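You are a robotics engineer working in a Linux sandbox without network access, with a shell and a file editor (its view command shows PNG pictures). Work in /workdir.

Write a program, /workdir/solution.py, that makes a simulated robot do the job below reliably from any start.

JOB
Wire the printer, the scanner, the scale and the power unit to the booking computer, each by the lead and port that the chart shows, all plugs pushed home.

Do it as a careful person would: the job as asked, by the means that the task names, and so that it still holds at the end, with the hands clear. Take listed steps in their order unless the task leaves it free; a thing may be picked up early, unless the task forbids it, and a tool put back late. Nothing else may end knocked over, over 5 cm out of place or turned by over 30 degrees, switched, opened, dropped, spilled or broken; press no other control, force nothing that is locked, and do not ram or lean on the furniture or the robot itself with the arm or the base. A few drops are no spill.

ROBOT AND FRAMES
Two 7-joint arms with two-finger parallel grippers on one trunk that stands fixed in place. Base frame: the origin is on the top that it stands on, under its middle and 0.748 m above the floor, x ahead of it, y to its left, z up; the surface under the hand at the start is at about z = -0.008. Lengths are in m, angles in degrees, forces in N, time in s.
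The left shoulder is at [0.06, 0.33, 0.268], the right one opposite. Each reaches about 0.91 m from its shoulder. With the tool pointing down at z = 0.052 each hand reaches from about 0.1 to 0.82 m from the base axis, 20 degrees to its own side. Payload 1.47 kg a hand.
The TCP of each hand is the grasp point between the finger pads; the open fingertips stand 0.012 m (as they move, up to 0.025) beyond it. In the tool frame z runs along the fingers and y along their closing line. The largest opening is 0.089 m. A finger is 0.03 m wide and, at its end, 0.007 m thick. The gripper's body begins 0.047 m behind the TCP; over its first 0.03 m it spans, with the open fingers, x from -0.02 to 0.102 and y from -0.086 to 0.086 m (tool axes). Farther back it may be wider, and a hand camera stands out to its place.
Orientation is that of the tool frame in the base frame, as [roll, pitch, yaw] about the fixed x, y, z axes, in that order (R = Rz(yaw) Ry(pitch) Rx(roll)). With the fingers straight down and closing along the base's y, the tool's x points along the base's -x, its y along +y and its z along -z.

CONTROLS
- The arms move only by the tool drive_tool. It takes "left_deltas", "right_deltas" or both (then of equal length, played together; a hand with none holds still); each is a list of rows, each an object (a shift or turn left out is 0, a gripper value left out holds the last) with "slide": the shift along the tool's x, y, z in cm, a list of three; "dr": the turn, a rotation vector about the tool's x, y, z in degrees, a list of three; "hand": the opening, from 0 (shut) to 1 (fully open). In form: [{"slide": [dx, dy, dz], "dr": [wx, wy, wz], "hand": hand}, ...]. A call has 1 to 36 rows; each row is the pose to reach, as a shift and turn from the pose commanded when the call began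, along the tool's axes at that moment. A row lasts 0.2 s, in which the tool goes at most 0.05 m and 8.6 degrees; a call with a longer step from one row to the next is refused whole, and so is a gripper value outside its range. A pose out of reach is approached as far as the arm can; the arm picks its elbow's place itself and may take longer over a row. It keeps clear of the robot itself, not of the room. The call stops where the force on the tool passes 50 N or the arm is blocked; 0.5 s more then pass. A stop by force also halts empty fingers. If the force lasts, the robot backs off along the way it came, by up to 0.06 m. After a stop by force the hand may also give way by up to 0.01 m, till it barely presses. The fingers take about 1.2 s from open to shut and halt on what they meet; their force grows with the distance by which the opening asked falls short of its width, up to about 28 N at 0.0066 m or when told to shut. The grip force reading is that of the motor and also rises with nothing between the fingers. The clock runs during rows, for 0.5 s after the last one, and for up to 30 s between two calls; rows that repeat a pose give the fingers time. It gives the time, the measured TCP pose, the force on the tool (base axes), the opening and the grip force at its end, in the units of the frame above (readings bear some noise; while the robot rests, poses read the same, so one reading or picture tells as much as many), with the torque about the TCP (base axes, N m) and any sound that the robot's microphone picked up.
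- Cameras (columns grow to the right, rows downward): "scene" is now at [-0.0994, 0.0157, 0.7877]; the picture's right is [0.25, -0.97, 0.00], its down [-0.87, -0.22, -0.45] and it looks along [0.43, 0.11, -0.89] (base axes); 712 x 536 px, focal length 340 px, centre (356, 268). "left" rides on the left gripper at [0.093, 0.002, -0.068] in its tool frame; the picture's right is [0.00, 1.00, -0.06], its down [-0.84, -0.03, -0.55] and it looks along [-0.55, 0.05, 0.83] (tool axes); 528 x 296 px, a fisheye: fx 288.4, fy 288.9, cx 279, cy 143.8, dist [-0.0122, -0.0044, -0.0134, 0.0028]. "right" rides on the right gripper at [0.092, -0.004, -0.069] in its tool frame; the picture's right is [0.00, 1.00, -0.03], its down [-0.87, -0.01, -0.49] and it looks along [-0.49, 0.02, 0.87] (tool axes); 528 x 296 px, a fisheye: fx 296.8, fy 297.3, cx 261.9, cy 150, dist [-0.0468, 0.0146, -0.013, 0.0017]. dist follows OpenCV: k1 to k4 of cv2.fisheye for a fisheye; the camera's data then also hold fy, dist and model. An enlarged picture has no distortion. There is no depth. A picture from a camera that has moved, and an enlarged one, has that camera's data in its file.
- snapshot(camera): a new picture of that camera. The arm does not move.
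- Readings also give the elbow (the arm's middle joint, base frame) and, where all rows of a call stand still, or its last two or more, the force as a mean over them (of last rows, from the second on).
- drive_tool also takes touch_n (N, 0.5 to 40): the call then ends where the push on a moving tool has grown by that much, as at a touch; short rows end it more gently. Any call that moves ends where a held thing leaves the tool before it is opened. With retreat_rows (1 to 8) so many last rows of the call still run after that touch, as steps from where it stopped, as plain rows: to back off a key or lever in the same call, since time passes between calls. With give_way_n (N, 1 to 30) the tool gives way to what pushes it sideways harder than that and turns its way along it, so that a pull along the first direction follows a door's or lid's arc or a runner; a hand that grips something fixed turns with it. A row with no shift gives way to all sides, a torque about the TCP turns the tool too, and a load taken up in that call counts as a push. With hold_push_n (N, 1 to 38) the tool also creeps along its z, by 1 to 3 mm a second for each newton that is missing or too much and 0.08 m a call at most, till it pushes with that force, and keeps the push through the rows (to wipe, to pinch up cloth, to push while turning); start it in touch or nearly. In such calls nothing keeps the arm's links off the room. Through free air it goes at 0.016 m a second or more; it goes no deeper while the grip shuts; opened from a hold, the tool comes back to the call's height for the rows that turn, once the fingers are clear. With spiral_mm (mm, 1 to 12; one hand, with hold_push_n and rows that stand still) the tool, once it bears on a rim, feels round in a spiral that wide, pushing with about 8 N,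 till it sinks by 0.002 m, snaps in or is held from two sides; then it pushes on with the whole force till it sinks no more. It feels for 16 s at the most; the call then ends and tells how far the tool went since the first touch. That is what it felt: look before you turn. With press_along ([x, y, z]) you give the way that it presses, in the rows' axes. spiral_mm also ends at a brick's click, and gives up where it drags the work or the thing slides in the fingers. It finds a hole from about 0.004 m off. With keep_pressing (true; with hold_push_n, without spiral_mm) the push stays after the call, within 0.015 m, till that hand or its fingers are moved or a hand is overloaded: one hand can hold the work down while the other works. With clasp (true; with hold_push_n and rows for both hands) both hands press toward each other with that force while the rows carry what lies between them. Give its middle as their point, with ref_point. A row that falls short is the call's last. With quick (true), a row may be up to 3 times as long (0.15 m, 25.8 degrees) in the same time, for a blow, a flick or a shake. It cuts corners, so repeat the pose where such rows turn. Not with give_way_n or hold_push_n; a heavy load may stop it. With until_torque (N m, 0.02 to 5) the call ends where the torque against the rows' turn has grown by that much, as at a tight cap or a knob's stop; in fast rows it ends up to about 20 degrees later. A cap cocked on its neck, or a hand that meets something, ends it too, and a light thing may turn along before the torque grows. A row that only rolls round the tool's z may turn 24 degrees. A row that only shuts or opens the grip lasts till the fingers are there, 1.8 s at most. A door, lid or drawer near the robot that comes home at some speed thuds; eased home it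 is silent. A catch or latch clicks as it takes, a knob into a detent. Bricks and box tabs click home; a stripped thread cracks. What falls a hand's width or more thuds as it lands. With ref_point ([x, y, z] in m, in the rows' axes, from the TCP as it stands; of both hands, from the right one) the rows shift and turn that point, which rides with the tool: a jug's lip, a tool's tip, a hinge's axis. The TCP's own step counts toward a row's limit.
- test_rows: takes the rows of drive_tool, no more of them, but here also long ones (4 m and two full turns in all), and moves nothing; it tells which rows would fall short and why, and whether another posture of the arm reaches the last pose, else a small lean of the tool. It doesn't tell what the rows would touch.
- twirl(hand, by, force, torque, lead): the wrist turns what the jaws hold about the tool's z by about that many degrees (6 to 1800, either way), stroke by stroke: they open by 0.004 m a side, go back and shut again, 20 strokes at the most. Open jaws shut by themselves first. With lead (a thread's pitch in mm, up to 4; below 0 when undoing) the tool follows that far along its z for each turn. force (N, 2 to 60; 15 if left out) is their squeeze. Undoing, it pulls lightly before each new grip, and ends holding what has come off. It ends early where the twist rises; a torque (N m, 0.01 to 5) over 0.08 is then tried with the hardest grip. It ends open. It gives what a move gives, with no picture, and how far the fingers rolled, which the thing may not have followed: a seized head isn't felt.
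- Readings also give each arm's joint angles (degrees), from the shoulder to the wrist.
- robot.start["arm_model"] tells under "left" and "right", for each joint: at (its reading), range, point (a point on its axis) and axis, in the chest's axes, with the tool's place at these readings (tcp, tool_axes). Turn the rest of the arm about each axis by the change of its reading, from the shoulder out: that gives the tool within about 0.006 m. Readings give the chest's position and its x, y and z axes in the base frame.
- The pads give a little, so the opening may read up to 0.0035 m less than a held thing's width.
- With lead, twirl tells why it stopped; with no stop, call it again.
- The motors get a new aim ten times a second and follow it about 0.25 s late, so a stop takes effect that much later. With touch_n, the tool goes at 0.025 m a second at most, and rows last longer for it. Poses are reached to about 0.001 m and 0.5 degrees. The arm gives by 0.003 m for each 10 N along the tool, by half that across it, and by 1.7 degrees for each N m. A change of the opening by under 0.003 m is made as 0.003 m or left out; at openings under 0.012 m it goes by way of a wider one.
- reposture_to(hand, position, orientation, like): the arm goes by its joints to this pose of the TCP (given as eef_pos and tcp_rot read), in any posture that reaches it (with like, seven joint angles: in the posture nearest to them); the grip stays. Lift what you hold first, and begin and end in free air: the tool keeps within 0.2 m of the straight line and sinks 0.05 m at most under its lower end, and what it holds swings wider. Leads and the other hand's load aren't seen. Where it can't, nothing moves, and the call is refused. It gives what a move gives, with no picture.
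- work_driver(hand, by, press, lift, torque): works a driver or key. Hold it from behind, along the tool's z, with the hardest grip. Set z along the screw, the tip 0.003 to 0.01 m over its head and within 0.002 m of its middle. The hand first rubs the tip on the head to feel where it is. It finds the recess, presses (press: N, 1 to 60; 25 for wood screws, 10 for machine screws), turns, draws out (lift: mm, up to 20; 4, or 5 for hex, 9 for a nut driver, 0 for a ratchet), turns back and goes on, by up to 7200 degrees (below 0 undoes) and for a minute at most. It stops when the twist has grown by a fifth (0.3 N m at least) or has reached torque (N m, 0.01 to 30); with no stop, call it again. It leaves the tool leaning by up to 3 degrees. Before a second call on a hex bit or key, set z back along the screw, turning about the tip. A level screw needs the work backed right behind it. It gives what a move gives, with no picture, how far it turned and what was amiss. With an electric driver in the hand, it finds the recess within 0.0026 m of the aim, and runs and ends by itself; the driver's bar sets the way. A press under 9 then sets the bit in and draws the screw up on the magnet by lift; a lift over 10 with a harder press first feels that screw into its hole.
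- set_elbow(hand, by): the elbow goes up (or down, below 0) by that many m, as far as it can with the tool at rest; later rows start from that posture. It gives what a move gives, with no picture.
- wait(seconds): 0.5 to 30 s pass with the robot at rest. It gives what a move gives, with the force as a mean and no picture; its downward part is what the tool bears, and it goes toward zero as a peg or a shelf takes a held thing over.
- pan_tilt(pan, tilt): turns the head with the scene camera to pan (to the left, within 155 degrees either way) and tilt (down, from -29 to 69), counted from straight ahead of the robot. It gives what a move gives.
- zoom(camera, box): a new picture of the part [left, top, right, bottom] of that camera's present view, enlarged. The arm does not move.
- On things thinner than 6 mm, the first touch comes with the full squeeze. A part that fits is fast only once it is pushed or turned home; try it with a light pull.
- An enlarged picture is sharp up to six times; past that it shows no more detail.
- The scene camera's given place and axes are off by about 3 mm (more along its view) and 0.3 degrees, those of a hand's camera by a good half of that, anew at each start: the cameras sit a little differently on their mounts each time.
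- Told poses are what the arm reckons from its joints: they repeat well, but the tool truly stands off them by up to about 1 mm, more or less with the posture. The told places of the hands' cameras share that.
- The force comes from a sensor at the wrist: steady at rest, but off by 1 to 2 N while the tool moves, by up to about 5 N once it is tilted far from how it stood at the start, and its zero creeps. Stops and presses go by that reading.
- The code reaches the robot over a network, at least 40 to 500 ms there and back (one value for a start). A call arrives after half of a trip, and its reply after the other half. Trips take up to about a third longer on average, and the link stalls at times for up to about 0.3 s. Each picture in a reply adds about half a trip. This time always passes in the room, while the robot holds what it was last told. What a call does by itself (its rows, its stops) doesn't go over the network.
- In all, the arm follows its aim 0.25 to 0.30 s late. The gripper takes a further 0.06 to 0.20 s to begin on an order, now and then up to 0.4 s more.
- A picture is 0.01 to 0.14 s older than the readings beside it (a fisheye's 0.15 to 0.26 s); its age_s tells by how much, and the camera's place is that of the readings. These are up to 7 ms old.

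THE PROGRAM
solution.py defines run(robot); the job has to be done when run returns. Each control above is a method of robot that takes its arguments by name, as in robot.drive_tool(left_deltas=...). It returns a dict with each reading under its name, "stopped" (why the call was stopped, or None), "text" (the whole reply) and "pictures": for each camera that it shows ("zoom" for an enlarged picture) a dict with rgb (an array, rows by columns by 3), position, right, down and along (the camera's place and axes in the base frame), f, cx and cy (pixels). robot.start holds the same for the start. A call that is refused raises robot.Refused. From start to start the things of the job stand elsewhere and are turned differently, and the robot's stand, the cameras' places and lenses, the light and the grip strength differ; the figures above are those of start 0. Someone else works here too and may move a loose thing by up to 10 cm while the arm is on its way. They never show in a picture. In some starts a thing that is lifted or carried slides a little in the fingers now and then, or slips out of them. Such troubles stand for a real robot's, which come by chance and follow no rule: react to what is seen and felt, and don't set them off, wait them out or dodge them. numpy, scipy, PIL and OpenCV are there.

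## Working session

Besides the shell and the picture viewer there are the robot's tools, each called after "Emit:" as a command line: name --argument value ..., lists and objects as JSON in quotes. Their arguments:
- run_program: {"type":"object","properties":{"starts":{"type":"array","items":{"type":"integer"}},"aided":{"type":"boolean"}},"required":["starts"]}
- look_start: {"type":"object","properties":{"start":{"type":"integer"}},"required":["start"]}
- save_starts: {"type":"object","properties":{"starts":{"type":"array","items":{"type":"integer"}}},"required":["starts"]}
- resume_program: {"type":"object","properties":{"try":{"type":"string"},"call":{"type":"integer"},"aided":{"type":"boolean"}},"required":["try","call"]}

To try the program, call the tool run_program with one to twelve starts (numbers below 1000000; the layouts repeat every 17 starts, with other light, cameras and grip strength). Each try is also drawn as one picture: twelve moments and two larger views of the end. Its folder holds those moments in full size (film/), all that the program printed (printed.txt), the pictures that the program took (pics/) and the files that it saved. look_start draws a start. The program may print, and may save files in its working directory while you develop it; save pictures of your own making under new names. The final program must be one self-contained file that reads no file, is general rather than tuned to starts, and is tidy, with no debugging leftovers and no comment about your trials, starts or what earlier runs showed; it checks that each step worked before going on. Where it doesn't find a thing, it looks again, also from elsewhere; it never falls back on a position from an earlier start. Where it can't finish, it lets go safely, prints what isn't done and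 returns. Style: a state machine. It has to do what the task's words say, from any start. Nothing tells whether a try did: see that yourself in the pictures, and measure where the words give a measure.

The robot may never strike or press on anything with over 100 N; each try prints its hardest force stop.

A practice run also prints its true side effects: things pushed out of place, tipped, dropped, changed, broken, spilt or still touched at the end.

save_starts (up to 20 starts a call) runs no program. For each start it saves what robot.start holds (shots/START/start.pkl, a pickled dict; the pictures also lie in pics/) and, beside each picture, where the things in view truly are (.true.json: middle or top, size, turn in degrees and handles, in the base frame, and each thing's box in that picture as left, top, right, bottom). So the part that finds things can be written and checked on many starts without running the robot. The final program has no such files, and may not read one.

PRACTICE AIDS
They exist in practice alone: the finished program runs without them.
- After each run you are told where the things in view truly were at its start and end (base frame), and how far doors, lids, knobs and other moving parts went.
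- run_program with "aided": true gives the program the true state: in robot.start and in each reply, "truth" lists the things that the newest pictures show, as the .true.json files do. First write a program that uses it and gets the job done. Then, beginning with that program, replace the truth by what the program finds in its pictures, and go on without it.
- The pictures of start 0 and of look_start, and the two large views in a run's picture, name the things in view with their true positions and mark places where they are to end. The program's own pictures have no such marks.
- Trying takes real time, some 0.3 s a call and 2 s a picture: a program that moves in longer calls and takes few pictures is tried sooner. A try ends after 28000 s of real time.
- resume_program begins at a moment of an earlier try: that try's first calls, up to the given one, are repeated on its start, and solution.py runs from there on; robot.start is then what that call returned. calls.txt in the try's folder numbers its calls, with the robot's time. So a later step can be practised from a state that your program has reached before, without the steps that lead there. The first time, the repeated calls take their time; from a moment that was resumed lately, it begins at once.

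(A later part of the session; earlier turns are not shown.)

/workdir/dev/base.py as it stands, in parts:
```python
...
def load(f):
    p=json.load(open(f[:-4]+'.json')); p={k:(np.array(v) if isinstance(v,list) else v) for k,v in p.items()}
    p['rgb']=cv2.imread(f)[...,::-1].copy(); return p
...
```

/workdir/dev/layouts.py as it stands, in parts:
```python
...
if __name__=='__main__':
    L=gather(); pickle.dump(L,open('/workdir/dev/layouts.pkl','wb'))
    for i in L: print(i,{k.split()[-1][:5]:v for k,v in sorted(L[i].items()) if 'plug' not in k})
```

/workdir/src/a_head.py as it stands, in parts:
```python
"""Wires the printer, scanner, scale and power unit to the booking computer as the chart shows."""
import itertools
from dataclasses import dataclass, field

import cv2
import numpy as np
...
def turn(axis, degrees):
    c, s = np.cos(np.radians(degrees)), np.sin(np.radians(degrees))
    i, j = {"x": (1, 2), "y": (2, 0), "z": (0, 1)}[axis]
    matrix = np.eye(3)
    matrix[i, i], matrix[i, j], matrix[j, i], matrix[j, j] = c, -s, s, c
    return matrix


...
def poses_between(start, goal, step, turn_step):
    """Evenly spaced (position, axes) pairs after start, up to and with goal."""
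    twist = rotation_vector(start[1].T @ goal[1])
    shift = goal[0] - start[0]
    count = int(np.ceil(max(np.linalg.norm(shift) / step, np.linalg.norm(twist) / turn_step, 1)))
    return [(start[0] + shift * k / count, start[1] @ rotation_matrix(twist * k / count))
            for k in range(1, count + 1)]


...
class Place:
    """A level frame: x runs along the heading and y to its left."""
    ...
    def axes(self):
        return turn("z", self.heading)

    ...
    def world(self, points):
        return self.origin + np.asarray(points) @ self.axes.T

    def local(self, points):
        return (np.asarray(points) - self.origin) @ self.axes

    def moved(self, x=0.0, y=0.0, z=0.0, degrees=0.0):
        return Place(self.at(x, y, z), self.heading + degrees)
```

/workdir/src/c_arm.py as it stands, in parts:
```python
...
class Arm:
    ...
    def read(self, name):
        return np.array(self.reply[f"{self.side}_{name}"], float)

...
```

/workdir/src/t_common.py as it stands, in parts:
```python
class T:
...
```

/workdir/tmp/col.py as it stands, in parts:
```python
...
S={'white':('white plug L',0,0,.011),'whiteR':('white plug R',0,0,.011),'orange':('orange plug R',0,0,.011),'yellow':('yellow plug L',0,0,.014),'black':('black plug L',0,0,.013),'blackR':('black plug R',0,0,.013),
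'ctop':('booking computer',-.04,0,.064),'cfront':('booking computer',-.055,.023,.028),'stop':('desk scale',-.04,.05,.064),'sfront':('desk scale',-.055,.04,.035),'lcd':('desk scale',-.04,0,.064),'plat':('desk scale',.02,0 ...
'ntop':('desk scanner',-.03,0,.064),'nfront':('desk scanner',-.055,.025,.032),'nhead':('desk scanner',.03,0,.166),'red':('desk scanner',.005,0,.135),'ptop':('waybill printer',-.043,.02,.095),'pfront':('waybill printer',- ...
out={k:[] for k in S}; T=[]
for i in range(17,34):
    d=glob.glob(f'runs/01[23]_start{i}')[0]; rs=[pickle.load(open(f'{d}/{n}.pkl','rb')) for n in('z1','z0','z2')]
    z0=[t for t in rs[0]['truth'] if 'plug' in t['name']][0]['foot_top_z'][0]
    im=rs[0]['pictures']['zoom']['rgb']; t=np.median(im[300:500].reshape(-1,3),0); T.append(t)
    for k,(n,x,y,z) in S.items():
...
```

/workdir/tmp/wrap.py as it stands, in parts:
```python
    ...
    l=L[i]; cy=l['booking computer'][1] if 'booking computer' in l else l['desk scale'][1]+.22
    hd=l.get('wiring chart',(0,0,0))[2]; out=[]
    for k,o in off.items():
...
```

View /workdir/tmp/m0.png

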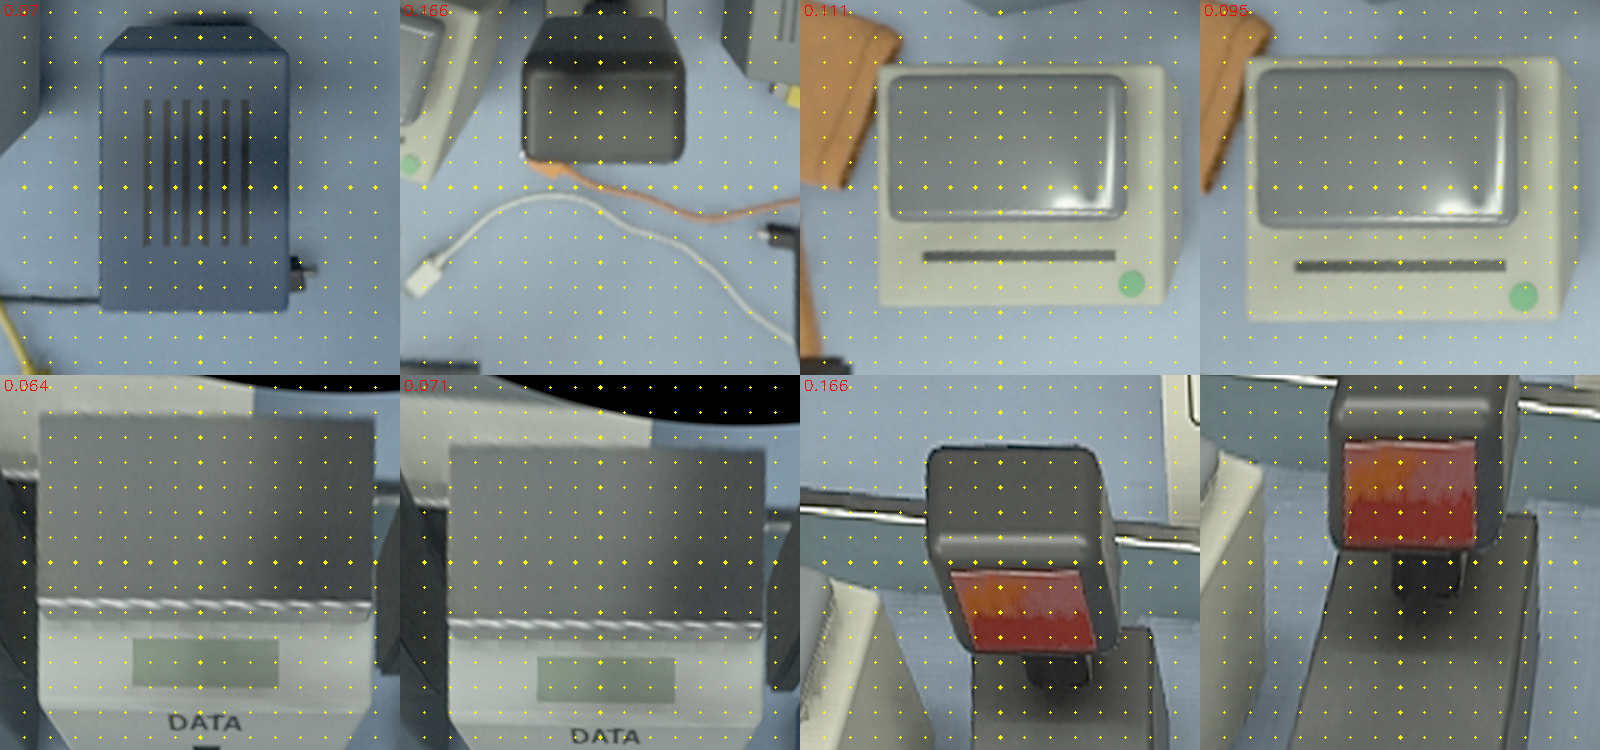

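```bash
cd /workdir && cat > src/b_vision.py <<'E'

# ---------------------------------------------------------------- what the things look like

# Brightness against the desk's, log(red / green) and log(blue / green), each from and to.
TONES = {
    "white": ((1.15, 3.0), (-0.08, 0.10), (-0.20, 0.02)),
    "paper": ((0.75, 3.0), (-0.06, 0.10), (-0.22, -0.02)),
    "shaded": ((0.55, 1.5), (-0.10, 0.08), (-0.18, 0.02)),
    "grey": ((0.55, 0.92), (-0.12, 0.02), (-0.06, 0.07)),
    "display": ((0.70, 1.20), (-0.20, -0.06), (-0.30, -0.12)),
    "dark": ((0.05, 0.58), (-0.25, 0.08), (-0.12, 0.13)),
    "black": ((0.05, 0.55), (-0.15, 0.12), (-0.15, 0.10)),
    "blue": ((0.15, 0.75), (-0.60, -0.12), (0.19, 0.70)),
    "red": ((0.10, 0.90), (0.35, 3.00), (-0.50, 0.80)),
    "orange": ((0.45, 2.0), (0.36, 1.50), (-3.00, -0.30)),
    "yellow": ((0.45, 2.0), (-0.05, 0.26), (-3.00, -0.45)),
}


@dataclass
class Block:
    """A box with rounded edges, in its thing's frame. Its tones are those of its top and its sides."""
    x: tuple
    y: tuple
    z: tuple
    radius: float
    top: str
    side: str = None
    lean: float = 0.0

    def __post_init__(self):
        bounds = np.array([self.x, self.y, self.z], float)
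        self.axes = turn("y", self.lean)
        self.middle, self.half = self.axes @ bounds.mean(axis=1), np.diff(bounds)[:, 0] / 2

    def own(self, points):
        return (points - self.middle) @ self.axes

    def hides(self, points, eye):
        points, eye = self.own(points), self.own(eye)
        rays, half = eye - points + 1e-12, self.half - 0.35 * self.radius
        first, second = (-half - points) / rays, (half - points) / rays
        enter, leave = np.minimum(first, second).max(axis=1), np.maximum(first, second).min(axis=1)
        return (enter < leave) & (leave > 1e-4)

    def faces(self, eye):
        """A tone and a grid of points for each face that looks toward the eye."""
        sight = self.own(eye) / np.linalg.norm(self.own(eye))
        spread = np.linspace(-0.72, 0.72, 4)
        for axis, tone in enumerate((self.side, self.side, self.top)):
            if tone and abs(sight[axis]) > 0.25 and np.delete(self.half, axis).min() > 0.002:
                grid = np.insert(list(itertools.product(spread, spread)), axis, np.sign(sight[axis]), axis=1)
                yield tone, self.middle + grid * self.half @ self.axes.T

    def edges(self, eye, spacing):
        """Points along each edge in sight, the directions across it, and the tone inside if it is an outline."""
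        eye, core = self.own(eye), np.maximum(self.half - self.radius, 0)
        for (i, j), signs in itertools.product(((0, 1), (0, 2), (1, 2)), itertools.product((1, -1), repeat=2)):
            along = 3 - i - j
            seen = [axis for axis, sign in zip((i, j), signs) if sign * eye[axis] > self.half[axis]]
            count = int(2 * core[along] / spacing)
            if not seen or not count:
                continue
            outward = np.zeros(3)
            outward[[i, j]] = signs
            points = outward * core + np.outer((np.arange(count) + 0.5) / count * 2 - 1, np.eye(3)[along] * core)
            across = np.cross(np.eye(3)[along], eye - points)
            across *= np.where(across @ outward < 0, -1, 1)[:, None] / np.linalg.norm(across, axis=1)[:, None]
            points = points + self.radius * (across if len(seen) == 1 else outward / np.sqrt(2))
            tone = None if len(seen) == 2 else self.top if seen == [2] else self.side
            yield self.middle + points @ self.axes.T, across @ self.axes.T, tone


@dataclass
class Shape:
    """Blocks on the desk. x runs from a device's front to its back, and from a plug's cord to its tip."""
    blocks: list
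    spacing: float = 0.008

    def in_sight(self, block, points, eye):
        hidden = [other.hides(points, eye) for other in self.blocks if other is not block]
        return ~np.any(hidden + [np.zeros(len(points), bool)], axis=0)

    def edges(self, eye):
        for block in self.blocks:
            for points, across, tone in block.edges(eye, self.spacing):
                keep = self.in_sight(block, points, eye)
                yield points[keep], across[keep], tone

    def patches(self, eye):
        """Groups of (tone, points): one that should not show the tones, round the outline, then one for each block."""
        groups = [[(tone, (points + self.spacing * across)[::2]) for points, across, tone in self.edges(eye) if tone]]
        groups += [[(tone, points[self.in_sight(block, points, eye)]) for tone, points in block.faces(eye)]
                   for block in self.blocks]
        groups = [[(tone, points) for tone, points in group if len(points)] for group in groups]
        return [group for group in groups if group]


def span(width, middle=0.0):
    return middle - width / 2, middle + width / 2


DEPTH = 0.11
FRONT = -DEPTH / 2
PORT_HEIGHT = 0.036


def case(width, height, top, side):
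    return Block(span(DEPTH), span(width), (0.004, height), 0.003, top, side)


DEVICES = {
    "COMPUTER": Shape([case(0.24, 0.064, "grey", "dark")]),
    "PRINTER": Shape([case(0.13, 0.094, "paper", "shaded"),
                      Block(span(0.063, 0.016), span(0.104), (0.088, 0.111), 0.006, "grey"),
                      Block(span(0.005, -0.032), span(0.088), (0.094, 0.0945), 0.0, None)]),
    "SCANNER": Shape([case(0.085, 0.064, "black", "dark"),
                      Block(span(0.046, 0.030), span(0.072), (0.110, 0.166), 0.008, "black", "dark"),
                      Block((0.006, 0.007), span(0.055), (0.116, 0.157), 0.0, None, "red")]),
    "SCALE": Shape([case(0.14, 0.064, "white", "shaded"),
                    Block(span(0.070, 0.016), span(0.133), (0.066, 0.071), 0.0, "dark"),
                    Block(span(0.020, -0.038), span(0.060), (0.064, 0.0645), 0.0, "display")]),
    "POWER UNIT": Shape([case(0.08, 0.070, "blue", "blue")]),
}
CHART_LEAN, CHART_WIDTH, CHART_HEIGHT = 30.0, 0.42, 0.30
CHART = Shape([Block((0.0, 0.003), span(CHART_WIDTH), (0.03, CHART_HEIGHT), 0.0, None, "paper", CHART_LEAN),
               Block((-0.0005, 0.0), (-0.2, -0.08), (0.06, 0.24), 0.0, None, "grey", CHART_LEAN)], 0.012)


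# ---------------------------------------------------------------- pictures

def usual_colour(rgb):
    """The colour that most of these pixels are near to."""
    pixels = rgb.reshape(-1, 3)
    pixels = np.log(pixels[::max(len(pixels) // 3000, 1)] + 8.0)
    tones = np.c_[pixels.mean(axis=1) / 0.2, (pixels[:, 0] - pixels[:, 1]) / 0.035, (pixels[:, 2] - pixels[:, 1]) / 0.035]
    near = np.abs(tones[::15, None] - tones).max(axis=2) < 1
    return np.exp(np.median(pixels[near[near.sum(axis=1).argmax()]], axis=0)) - 8.0


class View:
    """A picture together with its camera."""

    def __init__(self, picture):
        self.picture = picture
        self.rgb = picture["rgb"].astype(np.float32)
        self.eye = np.array(picture["position"], float)
        self.axes = np.array([picture["right"], picture["down"], picture["along"]], float).T
        self.desk_colour, self.balance = None, np.ones(3)
        self.maps = {}

    def project(self, points):
        camera = self.picture
        x, y, z = np.moveaxis((points - self.eye) @ self.axes, -1, 0)
        if camera.get("model") == "fisheye":
            radius = np.hypot(x, y) + 1e-9
            angle = np.arctan2(radius, z)
            scale = angle * np.polyval([*camera["dist"][::-1], 1.0], angle ** 2) / radius
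        else:
            scale = 1 / np.maximum(z, 1e-3)
        return camera["cx"] + camera["f"] * x * scale, camera["cy"] + camera.get("fy", camera["f"]) * y * scale

    def shows(self, points):
        column, row = self.project(points)
        return (column > 2) & (row > 2) & (column < self.rgb.shape[1] - 2) & (row < self.rgb.shape[0] - 2)

    def sample(self, image, points, border=cv2.BORDER_REPLICATE):
        column, row = (np.float32(value - 0.5) for value in self.project(points))
        return cv2.remap(image, column, row, cv2.INTER_LINEAR, borderMode=border)

    def blurred(self, image, point, size):
        """The image, smoothed over a length in metres at the point."""
        pixels = size * self.picture["f"] / np.linalg.norm(point - self.eye)
        return cv2.GaussianBlur(image, (0, 0), max(pixels, 0.5))

    def flatten(self, middle, right, up, width, height, pitch):
        """A rectangle in space as it looks from straight in front."""
        across, upward = np.meshgrid(np.arange(pitch - width, width, 2 * pitch) / 2, np.arange(height - pitch, -height, -2 * pitch) / 2)
        return self.sample(self.blurred(self.rgb, middle, 0.4 * pitch), middle + across[..., None] * right + upward[..., None] * up)

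    def likeness(self, tone):
        """For each pixel, from 0 to 1, how well it fits the tone."""
        if tone not in self.maps:
            rgb = cv2.GaussianBlur(self.rgb, (0, 0), 0.6)
            logs = np.log(rgb * np.float32(self.balance) + 4)
            values = (np.log((rgb.mean(axis=2) + 1) / self.desk_colour.mean()), logs[..., 0] - logs[..., 1], logs[..., 2] - logs[..., 1])
            limits = (np.log(TONES[tone][0]), *TONES[tone][1:])
            excess = sum(((value - np.clip(value, *limit)) / slack) ** 2
                         for value, limit, slack in zip(values, limits, (0.13, 0.06, 0.06)))
            self.maps[tone] = np.float32(np.exp(-excess))
        return self.maps[tone]

    def tone_fit(self, shape, place, shifts):
        """How well the shape's tones are there, and end at its outline, for each shift of the place."""
        shares = []
        for group in shape.patches(place.local(self.eye)):
            found = [self.sample(self.likeness(tone), place.world(points) + shifts[:, None], cv2.BORDER_CONSTANT)
                     for tone, points in group]
            shares.append(np.hstack(found).mean(axis=1))
        return (1 - shares[0]) * np.prod(np.add(shares[1:], 0.02), axis=0) ** (1 / len(shares[1:]))

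    def edge_fit(self, shape, place, reach, width):
        """Moves the place by up to about reach till the shape's edges lie on the picture's. Gives it with their strength."""
        image = self.blurred(np.sqrt(self.rgb / self.desk_colour.mean()).astype(np.float32),
                             place.world(shape.blocks[0].middle), 0.7 * width)
        points, across, _ = zip(*shape.edges(place.local(self.eye)))
        points, across = np.vstack(points), np.vstack(across) * width
        shown = self.shows(place.world(points))
        if shown.mean() < 0.4:
            return place, 0.0
        pairs = np.stack([points + across, points - across])[:, shown]
        lever = np.radians(np.hypot(*shape.blocks[0].half[:2]))

        def strength(shifts, arc):
            turned = Place(place.origin, place.heading + arc / lever).world(pairs)
            outer, inner = (self.sample(image, side + shifts[:, None]) for side in turned)
            step = np.linalg.norm(outer - inner, axis=2)
            return (step / (step + 0.15)).mean(axis=1, dtype=float)

        steps = np.arange(-round(reach / width), round(reach / width) + 1) * width
        shifts = level_grid(steps, steps)
        table = np.array([strength(shifts, arc) for arc in steps])
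        arc, shift = np.unravel_index(table.argmax(), table.shape)
        start = np.array([*shifts[shift, :2], steps[arc]])
        best = minimize(lambda v: -strength(np.array([[v[0], v[1], 0.0]]), v[2])[0], start, method="Nelder-Mead",
                        options={"initial_simplex": start + 0.5 * width * np.eye(4, 3), "xatol": width / 20, "fatol": 1e-3})
        return Place(place.origin + (*best.x[:2], 0.0), place.heading + best.x[2] / lever), -best.fun

    def candidates(self, shape, spots, headings, count):
        """The best places for the shape by its tones, among the spots and headings."""
        best = np.zeros((len(spots), 2))
        sectors = np.round(np.arctan2(*(spots - self.eye).T[1::-1]) / 0.3)
        for sector, heading in itertools.product(np.unique(sectors), headings):
            inside = np.flatnonzero(sectors == sector)
            middle = spots[inside].mean(axis=0)
            fit = self.tone_fit(shape, Place(middle, heading), spots[inside] - middle)
            better = fit > best[inside, 0]
            best[inside[better]] = np.c_[fit, np.full(len(fit), heading)][better]
        for _ in range(count):
            if not len(spots) or best[:, 0].max() < 0.15:
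                return
            index = best[:, 0].argmax()
            yield Place(spots[index], best[index, 1])
            best[np.linalg.norm(spots - spots[index], axis=1) < 3 * shape.spacing, 0] = 0

    def find(self, shape, spots, headings, count=3):
        """(score, place) for the places where the shape seems to be, the best first."""
        found = []
        for place in self.candidates(shape, spots, headings, count):
            place, _ = self.edge_fit(shape, place, 1.5 * shape.spacing, 0.4 * shape.spacing)
            place, edges = self.edge_fit(shape, place, 0.25 * shape.spacing, 0.25 * shape.spacing)
            found.append((edges * self.tone_fit(shape, place, np.zeros((1, 3)))[0], place))
        return sorted(found, key=lambda item: -item[0])


def level_grid(xs, ys, z=0.0):
    return np.array([(x, y, z) for x in xs for y in ys])

E
cat > dev/lib.py <<'E'
import glob,pickle,time,sys,json
exec(open('/workdir/src/a_head.py').read()+open('/workdir/src/b_vision.py').read())
L=pickle.load(open('/workdir/dev/layouts.pkl','rb'))
NAMES={'COMPUTER':'booking computer','PRINTER':'waybill printer','SCANNER':'desk scanner','SCALE':'desk scale','POWER UNIT':'power unit'}
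def pv(f):
    r=pickle.load(open(f,'rb')); return View(list(r['pictures'].values())[0]),r
def lv(f):
    p=json.load(open(f[:-4]+'.json')); p['rgb']=cv2.imread(f)[...,::-1].copy(); return View(p)
def draw(im,v,shape,place,k=1,col=(0,255,255)):
    for pts,_,_ in shape.edges(place.local(v.eye)):
        if len(pts):
            for u,w in zip(*v.project(place.world(pts))): cv2.circle(im,(int(u*k),int(w*k)),1,col,-1)
def bgr(v,k=1): return cv2.resize(v.rgb.astype(np.uint8)[...,::-1],None,fx=k,fy=k,interpolation=cv2.INTER_CUBIC)
def grid(ims,cols,out):
    h=max(m.shape[0] for m in ims); w=max(m.shape[1] for m in ims)
    ims=[np.pad(m,((0,h-m.shape[0]),(0,w-m.shape[1]),(0,0))) for m in ims]; ims+=[ims[0]*0]*(-len(ims)%cols)
    cv2.imwrite(out,np.vstack([np.hstack(ims[i:i+cols]) for i in range(0,len(ims),cols)]))
E
cat > tmp/t2.py <<'E'
exec(open('dev/lib.py').read())
ims=[]
for i in range(17,34):
    d=glob.glob(f'runs/01[23]_start{i}')[0]; v,r=pv(d+'/view.pkl'); t0=time.time()
    z0=[t for t in r['truth'] if 'plug' in t['name']][0]['foot_top_z'][0]
    a=v.eye-v.axes[:,2]*v.eye[2]/v.axes[2,2]
    v.desk_colour=usual_colour(v.flatten(np.array([.32,a[1],z0]),np.array([0,-1,0]),np.array([1,0,0]),.8,.14,.005))
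    px=v.rgb.reshape(-1,3); px=px[(px.mean(1)>1.15*v.desk_colour.mean())&(px.max(1)<250)&(px.min(1)>.7*px.max(1))]
    w=np.median(px/px[:,1:2],axis=0); v.balance=np.array([.985,1,.965])/w
    spots=level_grid(np.arange(.26,.68,.01),a[1]+np.arange(-.75,.7,.01),z0); im=bgr(v,2); s=''
    for n,sh in list(DEVICES.items())+[('CHART',CHART)]:
        f=v.find(sh,spots,np.arange(-84,85,12) if n!='CHART' else np.arange(-18,19,6))
        if not f: s+=f' {n[:5]} none'; continue
        sc,p=f[0]; draw(im,v,sh,p,2); t=L[i%17].get(NAMES.get(n,'wiring chart'))
        o=[x for x,q in f if np.linalg.norm(q.origin-p.origin)>.02]
        s+=f' | {n[:4]} {sc:.2f}/{max(o+[0]):.2f}'+(' %d,%d,%.0f'%((p.origin[0]-t[0])*1e3,(p.origin[1]-t[1])*1e3,p.heading-t[2]) if t else '')
    print(i,np.log(w[[0,2]]).round(2),s,round(time.time()-t0)); u,w=v.project(np.array([.5,a[1]-.05,.08])); ims.append(im[max(int(w*2)-190,0):int(w*2)+130,int(u*2)-380:int(u*2)+380])
grid([ims[i] for i in(0,4,6,7,8,12)],2,'tmp/m0.png')
E
python tmp/t2.py
```

```text
17 [-0.05 -0.04]  | COMP 0.15/0.15 80,2,-0 | PRIN 0.50/0.19 7,3,-1 | SCAN 0.40/0.18 3,1,0 | SCAL 0.40/0.11 3,-1,-0 | POWE 0.54/0.25 | CHAR 0.34/0.32 -107,-9,-1 5
18 [ 0.02 -0.09]  | COMP 0.34/0.21 -4,0,-0 | PRIN 0.45/0.25 -4,-2,-0 | SCAN 0.37/0.20 -2,-2,0 | SCAL 0.40/0.11 -3,-1,0 | POWE 0.58/0.00 | CHAR 0.36/0.35 4
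19 [-0.05  0.03]  | COMP 0.28/0.21 -8,0,-0 | PRIN 0.57/0.18 -7,0,-1 | SCAN 0.39/0.18 -10,0,1 | SCAL 0.46/0.16 -7,0,0 | POWE 0.53/0.21 -9,0,-0 | CHAR 0.39/0.32 -85,-2,-1 4
20 [ 0.01 -0.04]  | COMP 0.23/0.17 | PRIN 0.47/0.18 -12,0,1 | SCAN 0.36/0.20 -14,0,0 | SCAL 0.40/0.14 -9,2,2 | POWE 0.49/0.20 | CHAR 0.38/0.32 -88,4,-1 5
21 [-0.06 -0.07]  | COMP 0.28/0.15 6,1,2 | PRIN 0.47/0.18 6,2,0 | SCAN 0.37/0.14 4,1,0 | SCAL 0.50/0.16 7,0,-0 | POWE 0.46/0.19 | CHAR 0.36/0.31 -112,-2,2 4
22 [-0.02 -0.11]  | COMP 0.30/0.13 1,-4,0 | PRIN 0.54/0.00 1,-3,0 | SCAN 0.41/0.21 -1,-3,-1 | SCAL 0.55/0.16 2,-5,-0 | POWE 0.23/0.20 208,81,-12 | CHAR 0.37/0.33 4
23 [-0.03 -0.03]  | COMP 0.19/0.18 70,-57,-88 | PRIN 0.45/0.16 4,3,1 | SCAN 0.44/0.14 1,1,-1 | SCAL 0.50/0.15 0,-1,-0 | POWE 0.43/0.20 | CHAR 0.37/0.29 -121,-15,-0 4
24 [ 0.05 -0.07]  | COMP 0.24/0.17 | PRIN 0.53/0.00 2,-4,-1 | SCAN 0.16/0.14 244,-706,45 | SCAL 0.42/0.17 0,-4,-0 | POWE 0.18/0.16 201,11,12 | CHAR 0.25/0.20 4
25 [-0.04 -0.06]  | COMP 0.22/0.18 0,-3,-1 | PRIN 0.39/0.20 0,-10,0 | SCAN 0.43/0.11 -3,-8,-0 | SCAL 0.40/0.12 2,-2,0 | POWE 0.48/0.00 0,0,1 | CHAR 0.42/0.33 -76,-8,-1 5
26 [-0.06 -0.09]  | COMP 0.39/0.32 3,19,0 | PRIN 0.56/0.33 2,2,1 | SCAN 0.37/0.16 0,2,1 | SCAL 0.55/0.11 0,2,-1 | POWE 0.55/0.23 | CHAR 0.39/0.37 -71,12,-1 5
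27 [0.02 0.01]  | COMP 0.37/0.20 0,2,-0 | PRIN 0.48/0.17 0,3,-1 | SCAN 0.40/0.16 -2,4,0 | SCAL 0.49/0.14 0,3,-0 | POWE 0.48/0.16 | CHAR 0.42/0.36 4
28 [-0.09 -0.08]  | COMP 0.22/0.17 134,-236,86 | PRIN 0.60/0.24 12,3,0 | SCAN 0.46/0.15 11,1,-1 | SCAL 0.50/0.11 12,0,-1 | POWE 0.16/0.16 | CHAR 0.37/0.34 -59,1,-0 4
29 [0.   0.03]  | COMP 0.13/0.13 73,-66,88 | PRIN 0.50/0.26 4,-4,-0 | SCAN 0.31/0.17 1,-4,0 | SCAL 0.46/0.11 | POWE 0.53/0.00 | CHAR 0.36/0.32 -115,-12,2 4
30 [ 0.03 -0.1 ]  | COMP 0.35/0.19 -7,4,-0 | PRIN 0.52/0.18 -4,3,-1 | SCAN 0.32/0.19 -7,3,0 | SCAL 0.49/0.13 -8,5,-1 | POWE 0.44/0.18 | CHAR 0.37/0.36 5
31 [0. 0.]  | COMP 0.36/0.28 -4,1,0 | PRIN 0.53/0.21 -5,2,-0 | SCAN 0.39/0.11 -6,1,0 | SCAL 0.38/0.12 -3,1,0 | POWE 0.53/0.24 -3,0,1 | CHAR 0.35/0.28 -122,-10,4 4
32 [ 0.06 -0.07]  | COMP 0.44/0.19 2,3,-0 | PRIN 0.39/0.27 3,2,-0 | SCAN 0.30/0.16 0,3,0 | SCAL 0.50/0.17 3,3,-1 | POWE 0.52/0.23 | CHAR 0.29/0.28 -83,-6,4 4
33 [-0.02 -0.09]  | COMP 0.31/0.23 0,-4,-0 | PRIN 0.46/0.12 4,-5,-0 | SCAN 0.32/0.20 0,-5,-1 | SCAL 0.33/0.10 -1,-2,-1 | POWE 0.52/0.24 -2,-1,-1 | CHAR 0.27/0.00 4
```

```bash
cd /workdir && python - <<'E'
s=open('src/b_vision.py').read()
s=s.replace('''def level_grid(''','''def mosaic(whole, parts, enlargement):
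    """One sharp picture from a pinhole camera's whole view and enlarged parts of it."""
    picture = {**whole, **{key: whole[key] * enlargement for key in ("f", "cx", "cy")}}
    rgb = cv2.resize(whole["rgb"], None, fx=enlargement, fy=enlargement, interpolation=cv2.INTER_CUBIC).astype(np.float32)
    for part in parts:
        scale = picture["f"] / part["f"]
        matrix = np.array([[scale, 0, picture["cx"] - 0.5 - scale * (part["cx"] - 0.5)],
                           [0, scale, picture["cy"] - 0.5 - scale * (part["cy"] - 0.5)]])
        rows, columns = (np.minimum(np.minimum(np.arange(n), np.arange(n)[::-1]) / 25, 1) for n in part["rgb"].shape[:2])
        weight, sharp = (cv2.warpAffine(np.float32(image), matrix, rgb.shape[1::-1], flags=cv2.INTER_CUBIC)
                         for image in (np.outer(rows, columns), part["rgb"]))
        rgb += weight[..., None] * (sharp - rgb)
    return {**picture, "rgb": np.clip(rgb, 0, 255)}


def level_grid(''')
open('src/b_vision.py','w').write(s)
E
cat >> dev/lib.py <<'E'
def scene(i):
    d=glob.glob(f'/workdir/runs/01[23]_start{i}')[0]; rs=[pickle.load(open(f'{d}/{n}.pkl','rb')) for n in('view','chart','z0','z2','z1')]
    v=View(mosaic(rs[0]['pictures']['scene'],[r['pictures']['zoom'] for r in rs[1:]],3)); r=rs[0]
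    z0=[t for t in r['truth'] if 'plug' in t['name']][0]['foot_top_z'][0]
    a=v.eye-v.axes[:,2]*v.eye[2]/v.axes[2,2]
    v.desk_colour=usual_colour(v.flatten(np.array([.32,a[1],z0]),np.array([0,-1,0]),np.array([1,0,0]),.8,.14,.005))
    px=v.rgb[::4,::4].reshape(-1,3); px=px[(px.mean(1)>1.15*v.desk_colour.mean())&(px.max(1)<250)&(px.min(1)>.7*px.max(1))]
    w=np.median(px/px[:,1:2],axis=0); v.balance=np.array([.985,1,.965])/w
    return v,a,z0,r['truth']
E
cat > tmp/t3.py <<'E'
exec(open('dev/lib.py').read())
ims=[]
for i in (22,24,28,29):
    v,a,z0,_=scene(i); u,w=v.project(np.array([.45,a[1]-.05,.04])); u=int(u);w=int(w); sl=np.s_[w-230:w+230,u-560:u+560]
    print(v.desk_colour,np.log(v.desk_colour*v.balance/v.desk_colour[1]).round(2))
    ims+=[bgr(v)[sl],(255*np.dstack([v.likeness(t) for t in('blue','black','red')])).astype(np.uint8)[sl],(255*np.dstack([v.likeness(t) for t in('dark','grey','white')])).astype(np.uint8)[sl]]
grid([cv2.resize(m,None,fx=.55,fy=.55,interpolation=cv2.INTER_AREA) for m in ims],3,'tmp/m0.png')
E
python tmp/t3.py
```

```text
[123.88518 147.26155 161.08469] [-0.17  0.    0.17]
[133.67343 142.09595 159.45851] [-0.12  0.    0.15]
[ 90.221954 115.31453  127.154465] [-0.17  0.    0.14]
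[120.15022 139.57867 161.91441] [-0.17  0.    0.08]
```

View /workdir/tmp/m0.png

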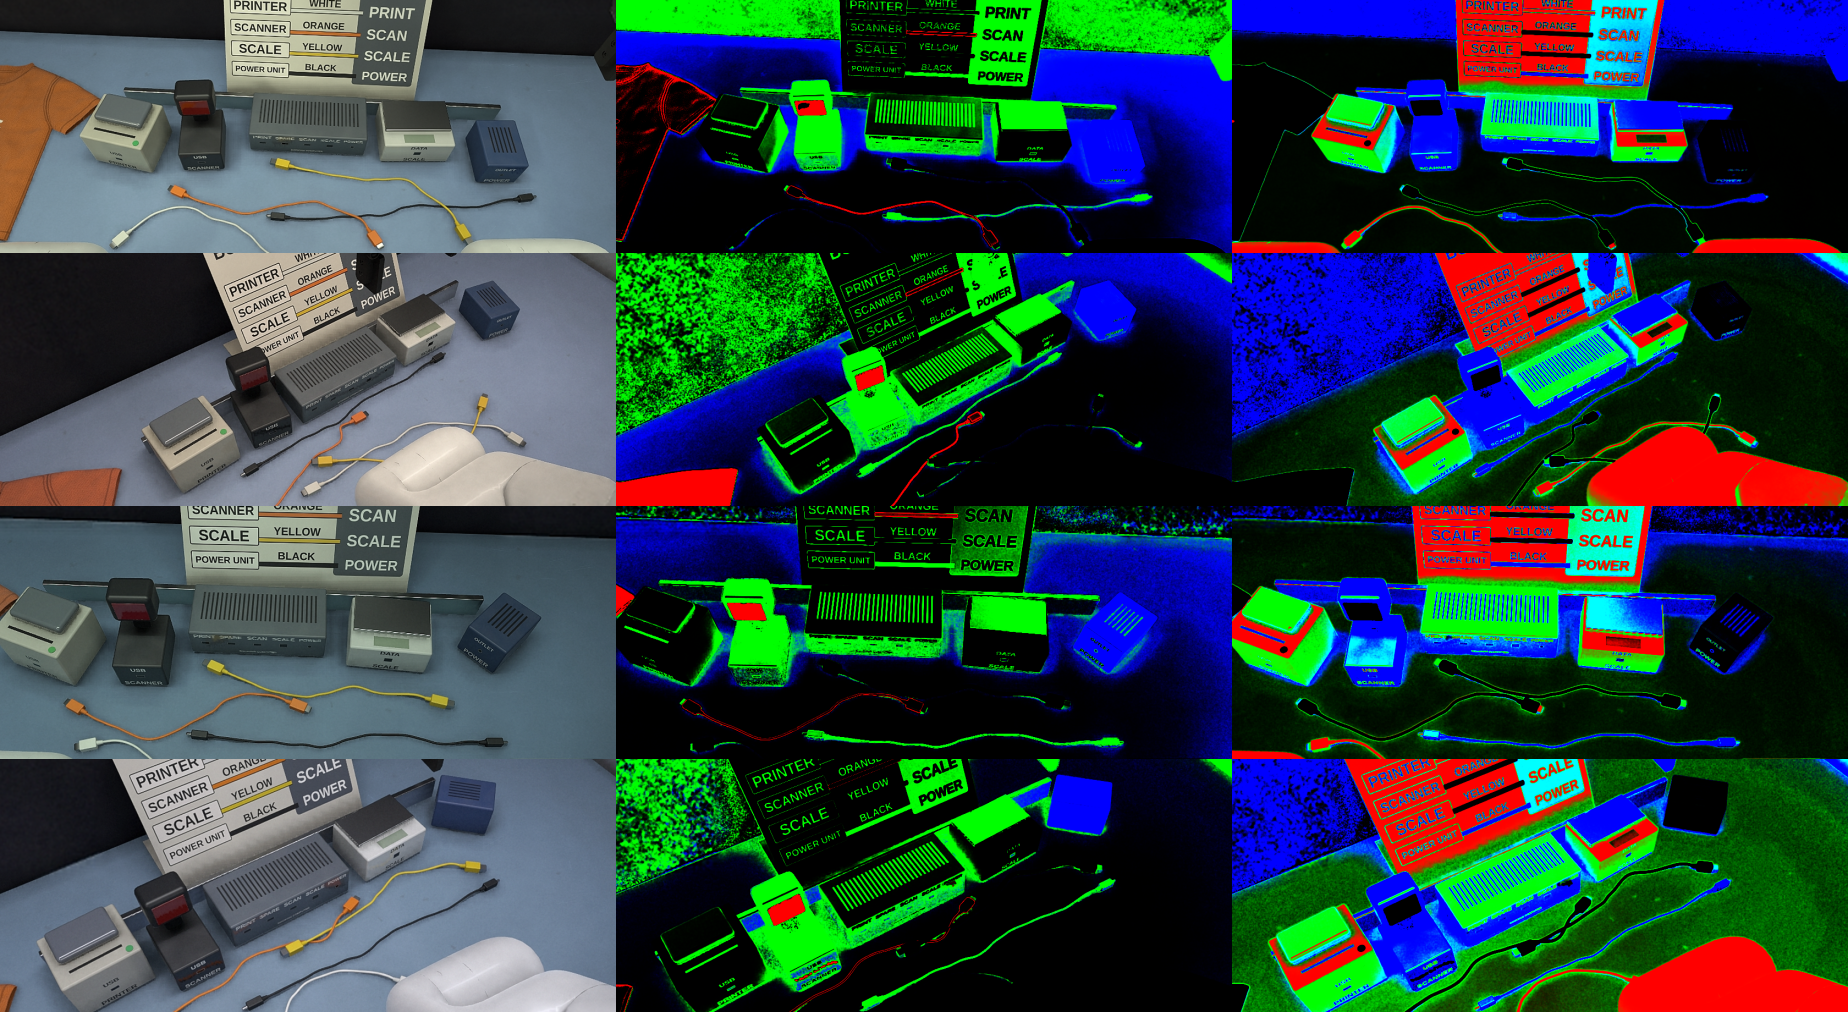

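```bash
cd /workdir && python - <<'E'
import re
s=open('src/b_vision.py').read()
a=s.index("# Brightness against"); b=s.index("@dataclass\nclass Block")
s=s[:a]+'''# Each tone is a range of some of these logarithms: light (brightness against the desk's), red and blue (against
# green), above and below (a narrow thing's brightness against what lies round it), stripes (fine contrast).
SLACK = {"light": 0.13, "red": 0.06, "blue": 0.06, "above": 0.06, "below": 0.10, "stripes": 0.015}
TONES = {
    "pale": {"light": (0.10, 2.0), "red": (-0.08, 0.10), "blue": (-0.20, 0.02)},
    "paper": {"light": (-0.30, 2.0), "red": (-0.06, 0.10), "blue": (-0.22, -0.02)},
    "shaded": {"light": (-0.60, 0.40), "red": (-0.10, 0.08), "blue": (-0.18, 0.02)},
    "grey": {"light": (-0.65, -0.08), "red": (-0.12, 0.02), "blue": (-0.06, 0.07)},
    "display": {"light": (-0.35, 0.20), "red": (-0.20, -0.06), "blue": (-0.30, -0.12)},
    "dark": {"light": (-3.0, -0.55), "red": (-0.25, 0.10), "blue": (-0.14, 0.13)},
    "blue": {"light": (-1.9, -0.30), "red": (-0.60, -0.12), "blue": (0.20, 0.70)},
    "red": {"light": (-2.3, -0.30), "red": (0.35, 4.0), "blue": (-0.50, 0.80)},
    "grille": {"light": (-1.5, -0.05), "stripes": (0.045, 1.0)},
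    "WHITE": {"light": (-0.10, 2.0), "red": (-0.08, 0.10), "blue": (-0.18, 0.04), "above": (0.22, 9.0)},
    "BLACK": {"light": (-3.0, -0.35), "red": (-0.25, 0.15), "blue": (-0.18, 0.18), "below": (0.45, 9.0)},
    "ORANGE": {"light": (-1.0, 1.0), "red": (0.36, 2.0), "blue": (-4.0, -0.30)},
    "YELLOW": {"light": (-1.0, 1.0), "red": (-0.05, 0.26), "blue": (-4.0, -0.45)},
}


'''+s[b:]
a=s.index("DEVICES = {"); b=s.index("CHART_LEAN,")
s=s[:a]+'''def grille(width, height):
    return Block(span(0.06, 0.005), span(width), (height, height + 0.0005), 0.0, "grille", outlined=False)


def plug(width, height, tip):
    def shape(colour):
        return Shape([Block(span(PLUG_BODY), span(width), (0.0, height), 0.002, colour, colour),
                      Block((-0.03, -PLUG_BODY / 2), span(0.005), span(0.005, height / 2), 0.002, colour)], 0.004)
    return shape


DEVICES = {
    "COMPUTER": Shape([case(0.24, 0.064, "grey", "dark"), grille(0.20, 0.064)]),
    "PRINTER": Shape([case(0.13, 0.094, "paper", "shaded"),
                      Block(span(0.063, 0.016), span(0.104), (0.088, 0.111), 0.006, "grey"),
                      Block(span(0.005, -0.032), span(0.088), (0.094, 0.0945), 0.0, None)]),
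    "SCANNER": Shape([case(0.085, 0.064, "dark", "dark"),
                      Block(span(0.046, 0.030), span(0.072), (0.110, 0.166), 0.008, "dark", "dark"),
                      Block((0.006, 0.007), span(0.055), (0.116, 0.157), 0.0, None, "red")]),
    "SCALE": Shape([case(0.14, 0.064, "pale", "shaded"),
                    Block(span(0.070, 0.016), span(0.133), (0.066, 0.071), 0.0, "dark"),
                    Block(span(0.020, -0.038), span(0.060), (0.064, 0.0645), 0.0, "display")]),
    "POWER UNIT": Shape([case(0.08, 0.070, "blue", "blue"), grille(0.044, 0.070)]),
}
PLUG_BODY = 0.028
PLUGS = {c: plug(*d)(c) for c, d in {"WHITE": (0.018, 0.011, 0.009), "ORANGE": (0.018, 0.011, 0.009), "YELLOW": (0.017, 0.014, 0.013), "BLACK": (0.013, 0.013, 0.010)}.items()}
'''+s[b:]
s=s.replace("    lean: float = 0.0\n","    lean: float = 0.0\n    outlined: bool = True\n")
s=s.replace("if not seen or not count:","if not (self.outlined and seen and count):")
a=s.index("    def likeness("); b=s.index("    def tone_fit(")
s=s[:a]+'''    @cached_property
    def features(self):
        rgb = cv2.GaussianBlur(self.rgb, (0, 0), 0.6)
        logs = np.log(rgb * np.float32(self.balance) + 4)
        light = np.log((rgb.mean(axis=2) + 1) / np.float32(self.desk_colour.mean()))
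        per_mm = 0.001 * self.picture["f"] * -self.axes[2, 2] / self.eye[2]
        square = np.ones((int(15 * per_mm) * 2 + 1,) * 2, np.uint8)
        contrast = cv2.GaussianBlur(np.abs(light - cv2.GaussianBlur(light, (0, 0), 2 * per_mm)), (0, 0), 2.5 * per_mm)
        return {"light": light, "red": logs[..., 0] - logs[..., 1], "blue": logs[..., 2] - logs[..., 1],
                "above": cv2.morphologyEx(light, cv2.MORPH_TOPHAT, square),
                "below": cv2.morphologyEx(light, cv2.MORPH_BLACKHAT, square),
                "stripes": cv2.morphologyEx(contrast, cv2.MORPH_OPEN, np.ones((int(10 * per_mm) * 2 + 1,) * 2, np.uint8))}

    def likeness(self, tone):
        """For each pixel, from 0 to 1, how well it fits the tone."""
        if tone not in self.maps:
            self.maps[tone] = np.exp(-sum(((self.features[name] - np.clip(self.features[name], *limits)) / SLACK[name]) ** 2
                                          for name, limits in TONES[tone].items()))
        return self.maps[tone]

'''+s[b:]
s=s.replace("return (1 - shares[0]) *","return (1 - 0.8 * shares[0]) *").replace("np.add(shares[1:], 0.02)","np.add(shares[1:], 0.003)")
open('src/b_vision.py','w').write(s)
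s=open('src/a_head.py').read().replace("from dataclasses import dataclass, field\n","from dataclasses import dataclass, field\nfrom functools import cached_property\n"); open('src/a_head.py','w').write(s)
E
cat > tmp/t2.py <<'E'
exec(open('dev/lib.py').read())
ims=[]
for i in range(17,34):
    t0=time.time(); v,a,z0,truth=scene(i)
    spots=level_grid(np.arange(.26,.68,.01),a[1]+np.arange(-.75,.7,.01),z0); im=bgr(v); s=''
    for n,sh in list(DEVICES.items())+[('CHART',CHART)]:
        f=v.find(sh,spots,np.arange(-84,85,12) if n!='CHART' else np.arange(-18,19,6))
        if not f: s+=f' {n[:5]} none'; continue
        sc,p=f[0]; draw(im,v,sh,p); t=L[i%17].get(NAMES.get(n,''))
        o=[x for x,q in f if np.linalg.norm(q.origin-p.origin)>.02]
        s+=f'|{n[:4]} {sc:.2f}/{max(o+[0]):.2f}'+(' %d,%d,%.0f'%((p.origin[0]-t[0])*1e3,(p.origin[1]-t[1])*1e3,p.heading-t[2]) if t else '')
    print(i,s.replace('0.','.'),round(time.time()-t0)); u,w=v.project(np.array([.56,a[1]-.05,.10])); ims.append(im[max(int(w)-260,0):int(w)+220,int(u)-450:int(u)+450])
grid([ims[i] for i in(0,6,7,8)],2,'tmp/m0.png')
E
python tmp/t2.py
```

```text
17 |COMP .31/.22 4,0,-0|PRIN .58/.28 7,3,-1|SCAN .44/.16 3,1,-1|SCAL .47/.11 3,0,-0|POWE .57/.25|CHAR .35/.32 7
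18 |COMP .37/.22 -4,-1,0|PRIN .52/.20 -4,-2,-0|SCAN .43/.20 -6,-3,0|SCAL .43/.14 -3,-1,1|POWE .60/.22|CHAR .39/.35 7
19 |COMP .27/.22 -8,0,0|PRIN .64/.16 -7,0,-1|SCAN .42/.21 -10,0,-0|SCAL .47/.13 -7,0,0|POWE .56/.18 -10,1,0|CHAR .47/.34 7
20 |COMP .38/.26|PRIN .50/.25 -12,0,0|SCAN .42/.24 -14,0,1|SCAL .46/.13 -8,0,0|POWE .49/.18|CHAR .46/.00 7
21 |COMP .38/.15 4,1,1|PRIN .59/.25 6,2,0|SCAN .37/.16 3,1,-0|SCAL .53/.16 6,0,-0|POWE .52/.23|CHAR .36/.24 7
22 |COMP .35/.28 0,-4,0|PRIN .57/.18 0,-3,1|SCAN .18/.15 234,-388,82|SCAL .52/.18 2,-5,-0|POWE .26/.14 0,-5,1|CHAR .42/.35 7
23 |COMP .26/.20 -1,27,-0|PRIN .45/.23 4,2,1|SCAN .41/.18 0,1,-0|SCAL .53/.14 1,-1,0|POWE .46/.12|CHAR .38/.37 7
24 |COMP .31/.23|PRIN .57/.00 2,-3,-1|SCAN .37/.20 0,-3,-1|SCAL .47/.18 0,-2,-0|POWE .39/.17 0,-3,-1|CHAR .20/.18 6
25 |COMP .29/.24 -2,-23,0|PRIN .44/.17 0,-10,0|SCAN .50/.15 -3,-8,-0|SCAL .41/.14 2,0,2|POWE .55/.00 0,0,1|CHAR .44/.36 7
26 |COMP .32/.30 2,19,0|PRIN .59/.31 1,2,-0|SCAN .42/.18 -2,2,0|SCAL .48/.02 0,2,-0|POWE .52/.23|CHAR .48/.40 7
27 |COMP .37/.28 -1,2,-0|PRIN .57/.23 0,3,-0|SCAN .49/.18 -2,4,0|SCAL .54/.18 1,2,0|POWE .50/.20|CHAR .47/.33 7
28 |COMP .29/.21 10,0,0|PRIN .61/.28 12,2,-0|SCAN .45/.18 9,1,-1|SCAL .51/.11 12,0,-1|POWE .33/.00|CHAR .43/.32 7
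29 |COMP .30/.13 0,-3,1|PRIN .58/.00 4,-4,0|SCAN .36/.15 1,-4,0|SCAL .49/.00|POWE .57/.00|CHAR .38/.37 7
30 |COMP .36/.31 -8,4,-0|PRIN .51/.23 -4,4,-1|SCAN .36/.20 -8,4,-0|SCAL .48/.15 -8,5,-0|POWE .48/.21|CHAR .44/.34 7
31 |COMP .32/.27 -5,1,0|PRIN .63/.26 -6,1,0|SCAN .44/.15 -7,1,0|SCAL .45/.00 -1,0,-0|POWE .54/.25 -2,0,1|CHAR .41/.33 7
32 |COMP .39/.24 1,2,-0|PRIN .42/.28 3,2,-0|SCAN .36/.16 0,3,0|SCAL .51/.16 3,3,-1|POWE .51/.20|CHAR .38/.38 7
33 |COMP .32/.26 0,-4,-0|PRIN .52/.00 3,-5,-0|SCAN .36/.20 0,-5,-2|SCAL .40/.13 0,-2,-1|POWE .59/.14 -1,-1,0|CHAR .31/.26 7
```

```bash
cd /workdir && cat > tmp/t4.py <<'E'
exec(open('dev/lib.py').read())
from scipy.optimize import least_squares
ims=[]
for i in (17,19,21,25,26,31):
    v,a,z0,truth=scene(i); t=L[i%17]['wiring chart']
    best=[]
    for lean in np.arange(14,40,2.):
        H=0.265/np.cos(np.radians(lean))
        sh=Shape([Block((0.0, 0.003), span(CHART_WIDTH), (0.05, H), 0.0, None, "paper", lean)],0.012)
        p=Place(np.array([t[0],t[1],z0]),t[2]).moved(-.08)
        p,_=v.edge_fit(sh,p,.06,.005); p,e=v.edge_fit(sh,p,.003,.001); best.append((e,lean,p,H))
    e,lean,p,H=max(best,key=lambda b:b[0]); print(i,[(b[1],round(b[0],2)) for b in sorted(best,key=lambda b:-b[0])[:3]],(p.origin[:2]-t[:2]).round(3),round(p.heading-t[2],1))
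    lean=28;H=.3;p=[b for b in best if b[1]==28][0][2]
    up=p.axes@turn('y',lean)[:,2]; ims.append(v.flatten(p.origin+up*.16,-p.axes[:,1],up,.44,.32,.001).astype(np.uint8)[...,::-1])
grid(ims,3,'tmp/m0.png')
E
python tmp/t4.py | sed 's/np.float64//g'
```

```text
17 [((24.0), (0.71)), ((22.0), (0.67)), ((32.0), (0.66))] [-0.043  0.002] -0.9
19 [((30.0), (0.7)), ((26.0), (0.7)), ((28.0), (0.69))] [-0.094 -0.006] -0.1
21 [((24.0), (0.71)), ((22.0), (0.68)), ((32.0), (0.67))] [-0.039  0.006] -0.2
25 [((26.0), (0.73)), ((18.0), (0.68)), ((22.0), (0.68))] [-0.066 -0.011] 0.4
26 [((30.0), (0.74)), ((32.0), (0.72)), ((28.0), (0.68))] [-0.083  0.012] -0.4
31 [((24.0), (0.7)), ((30.0), (0.7)), ((32.0), (0.69))] [-0.052  0.003] 0.5
```

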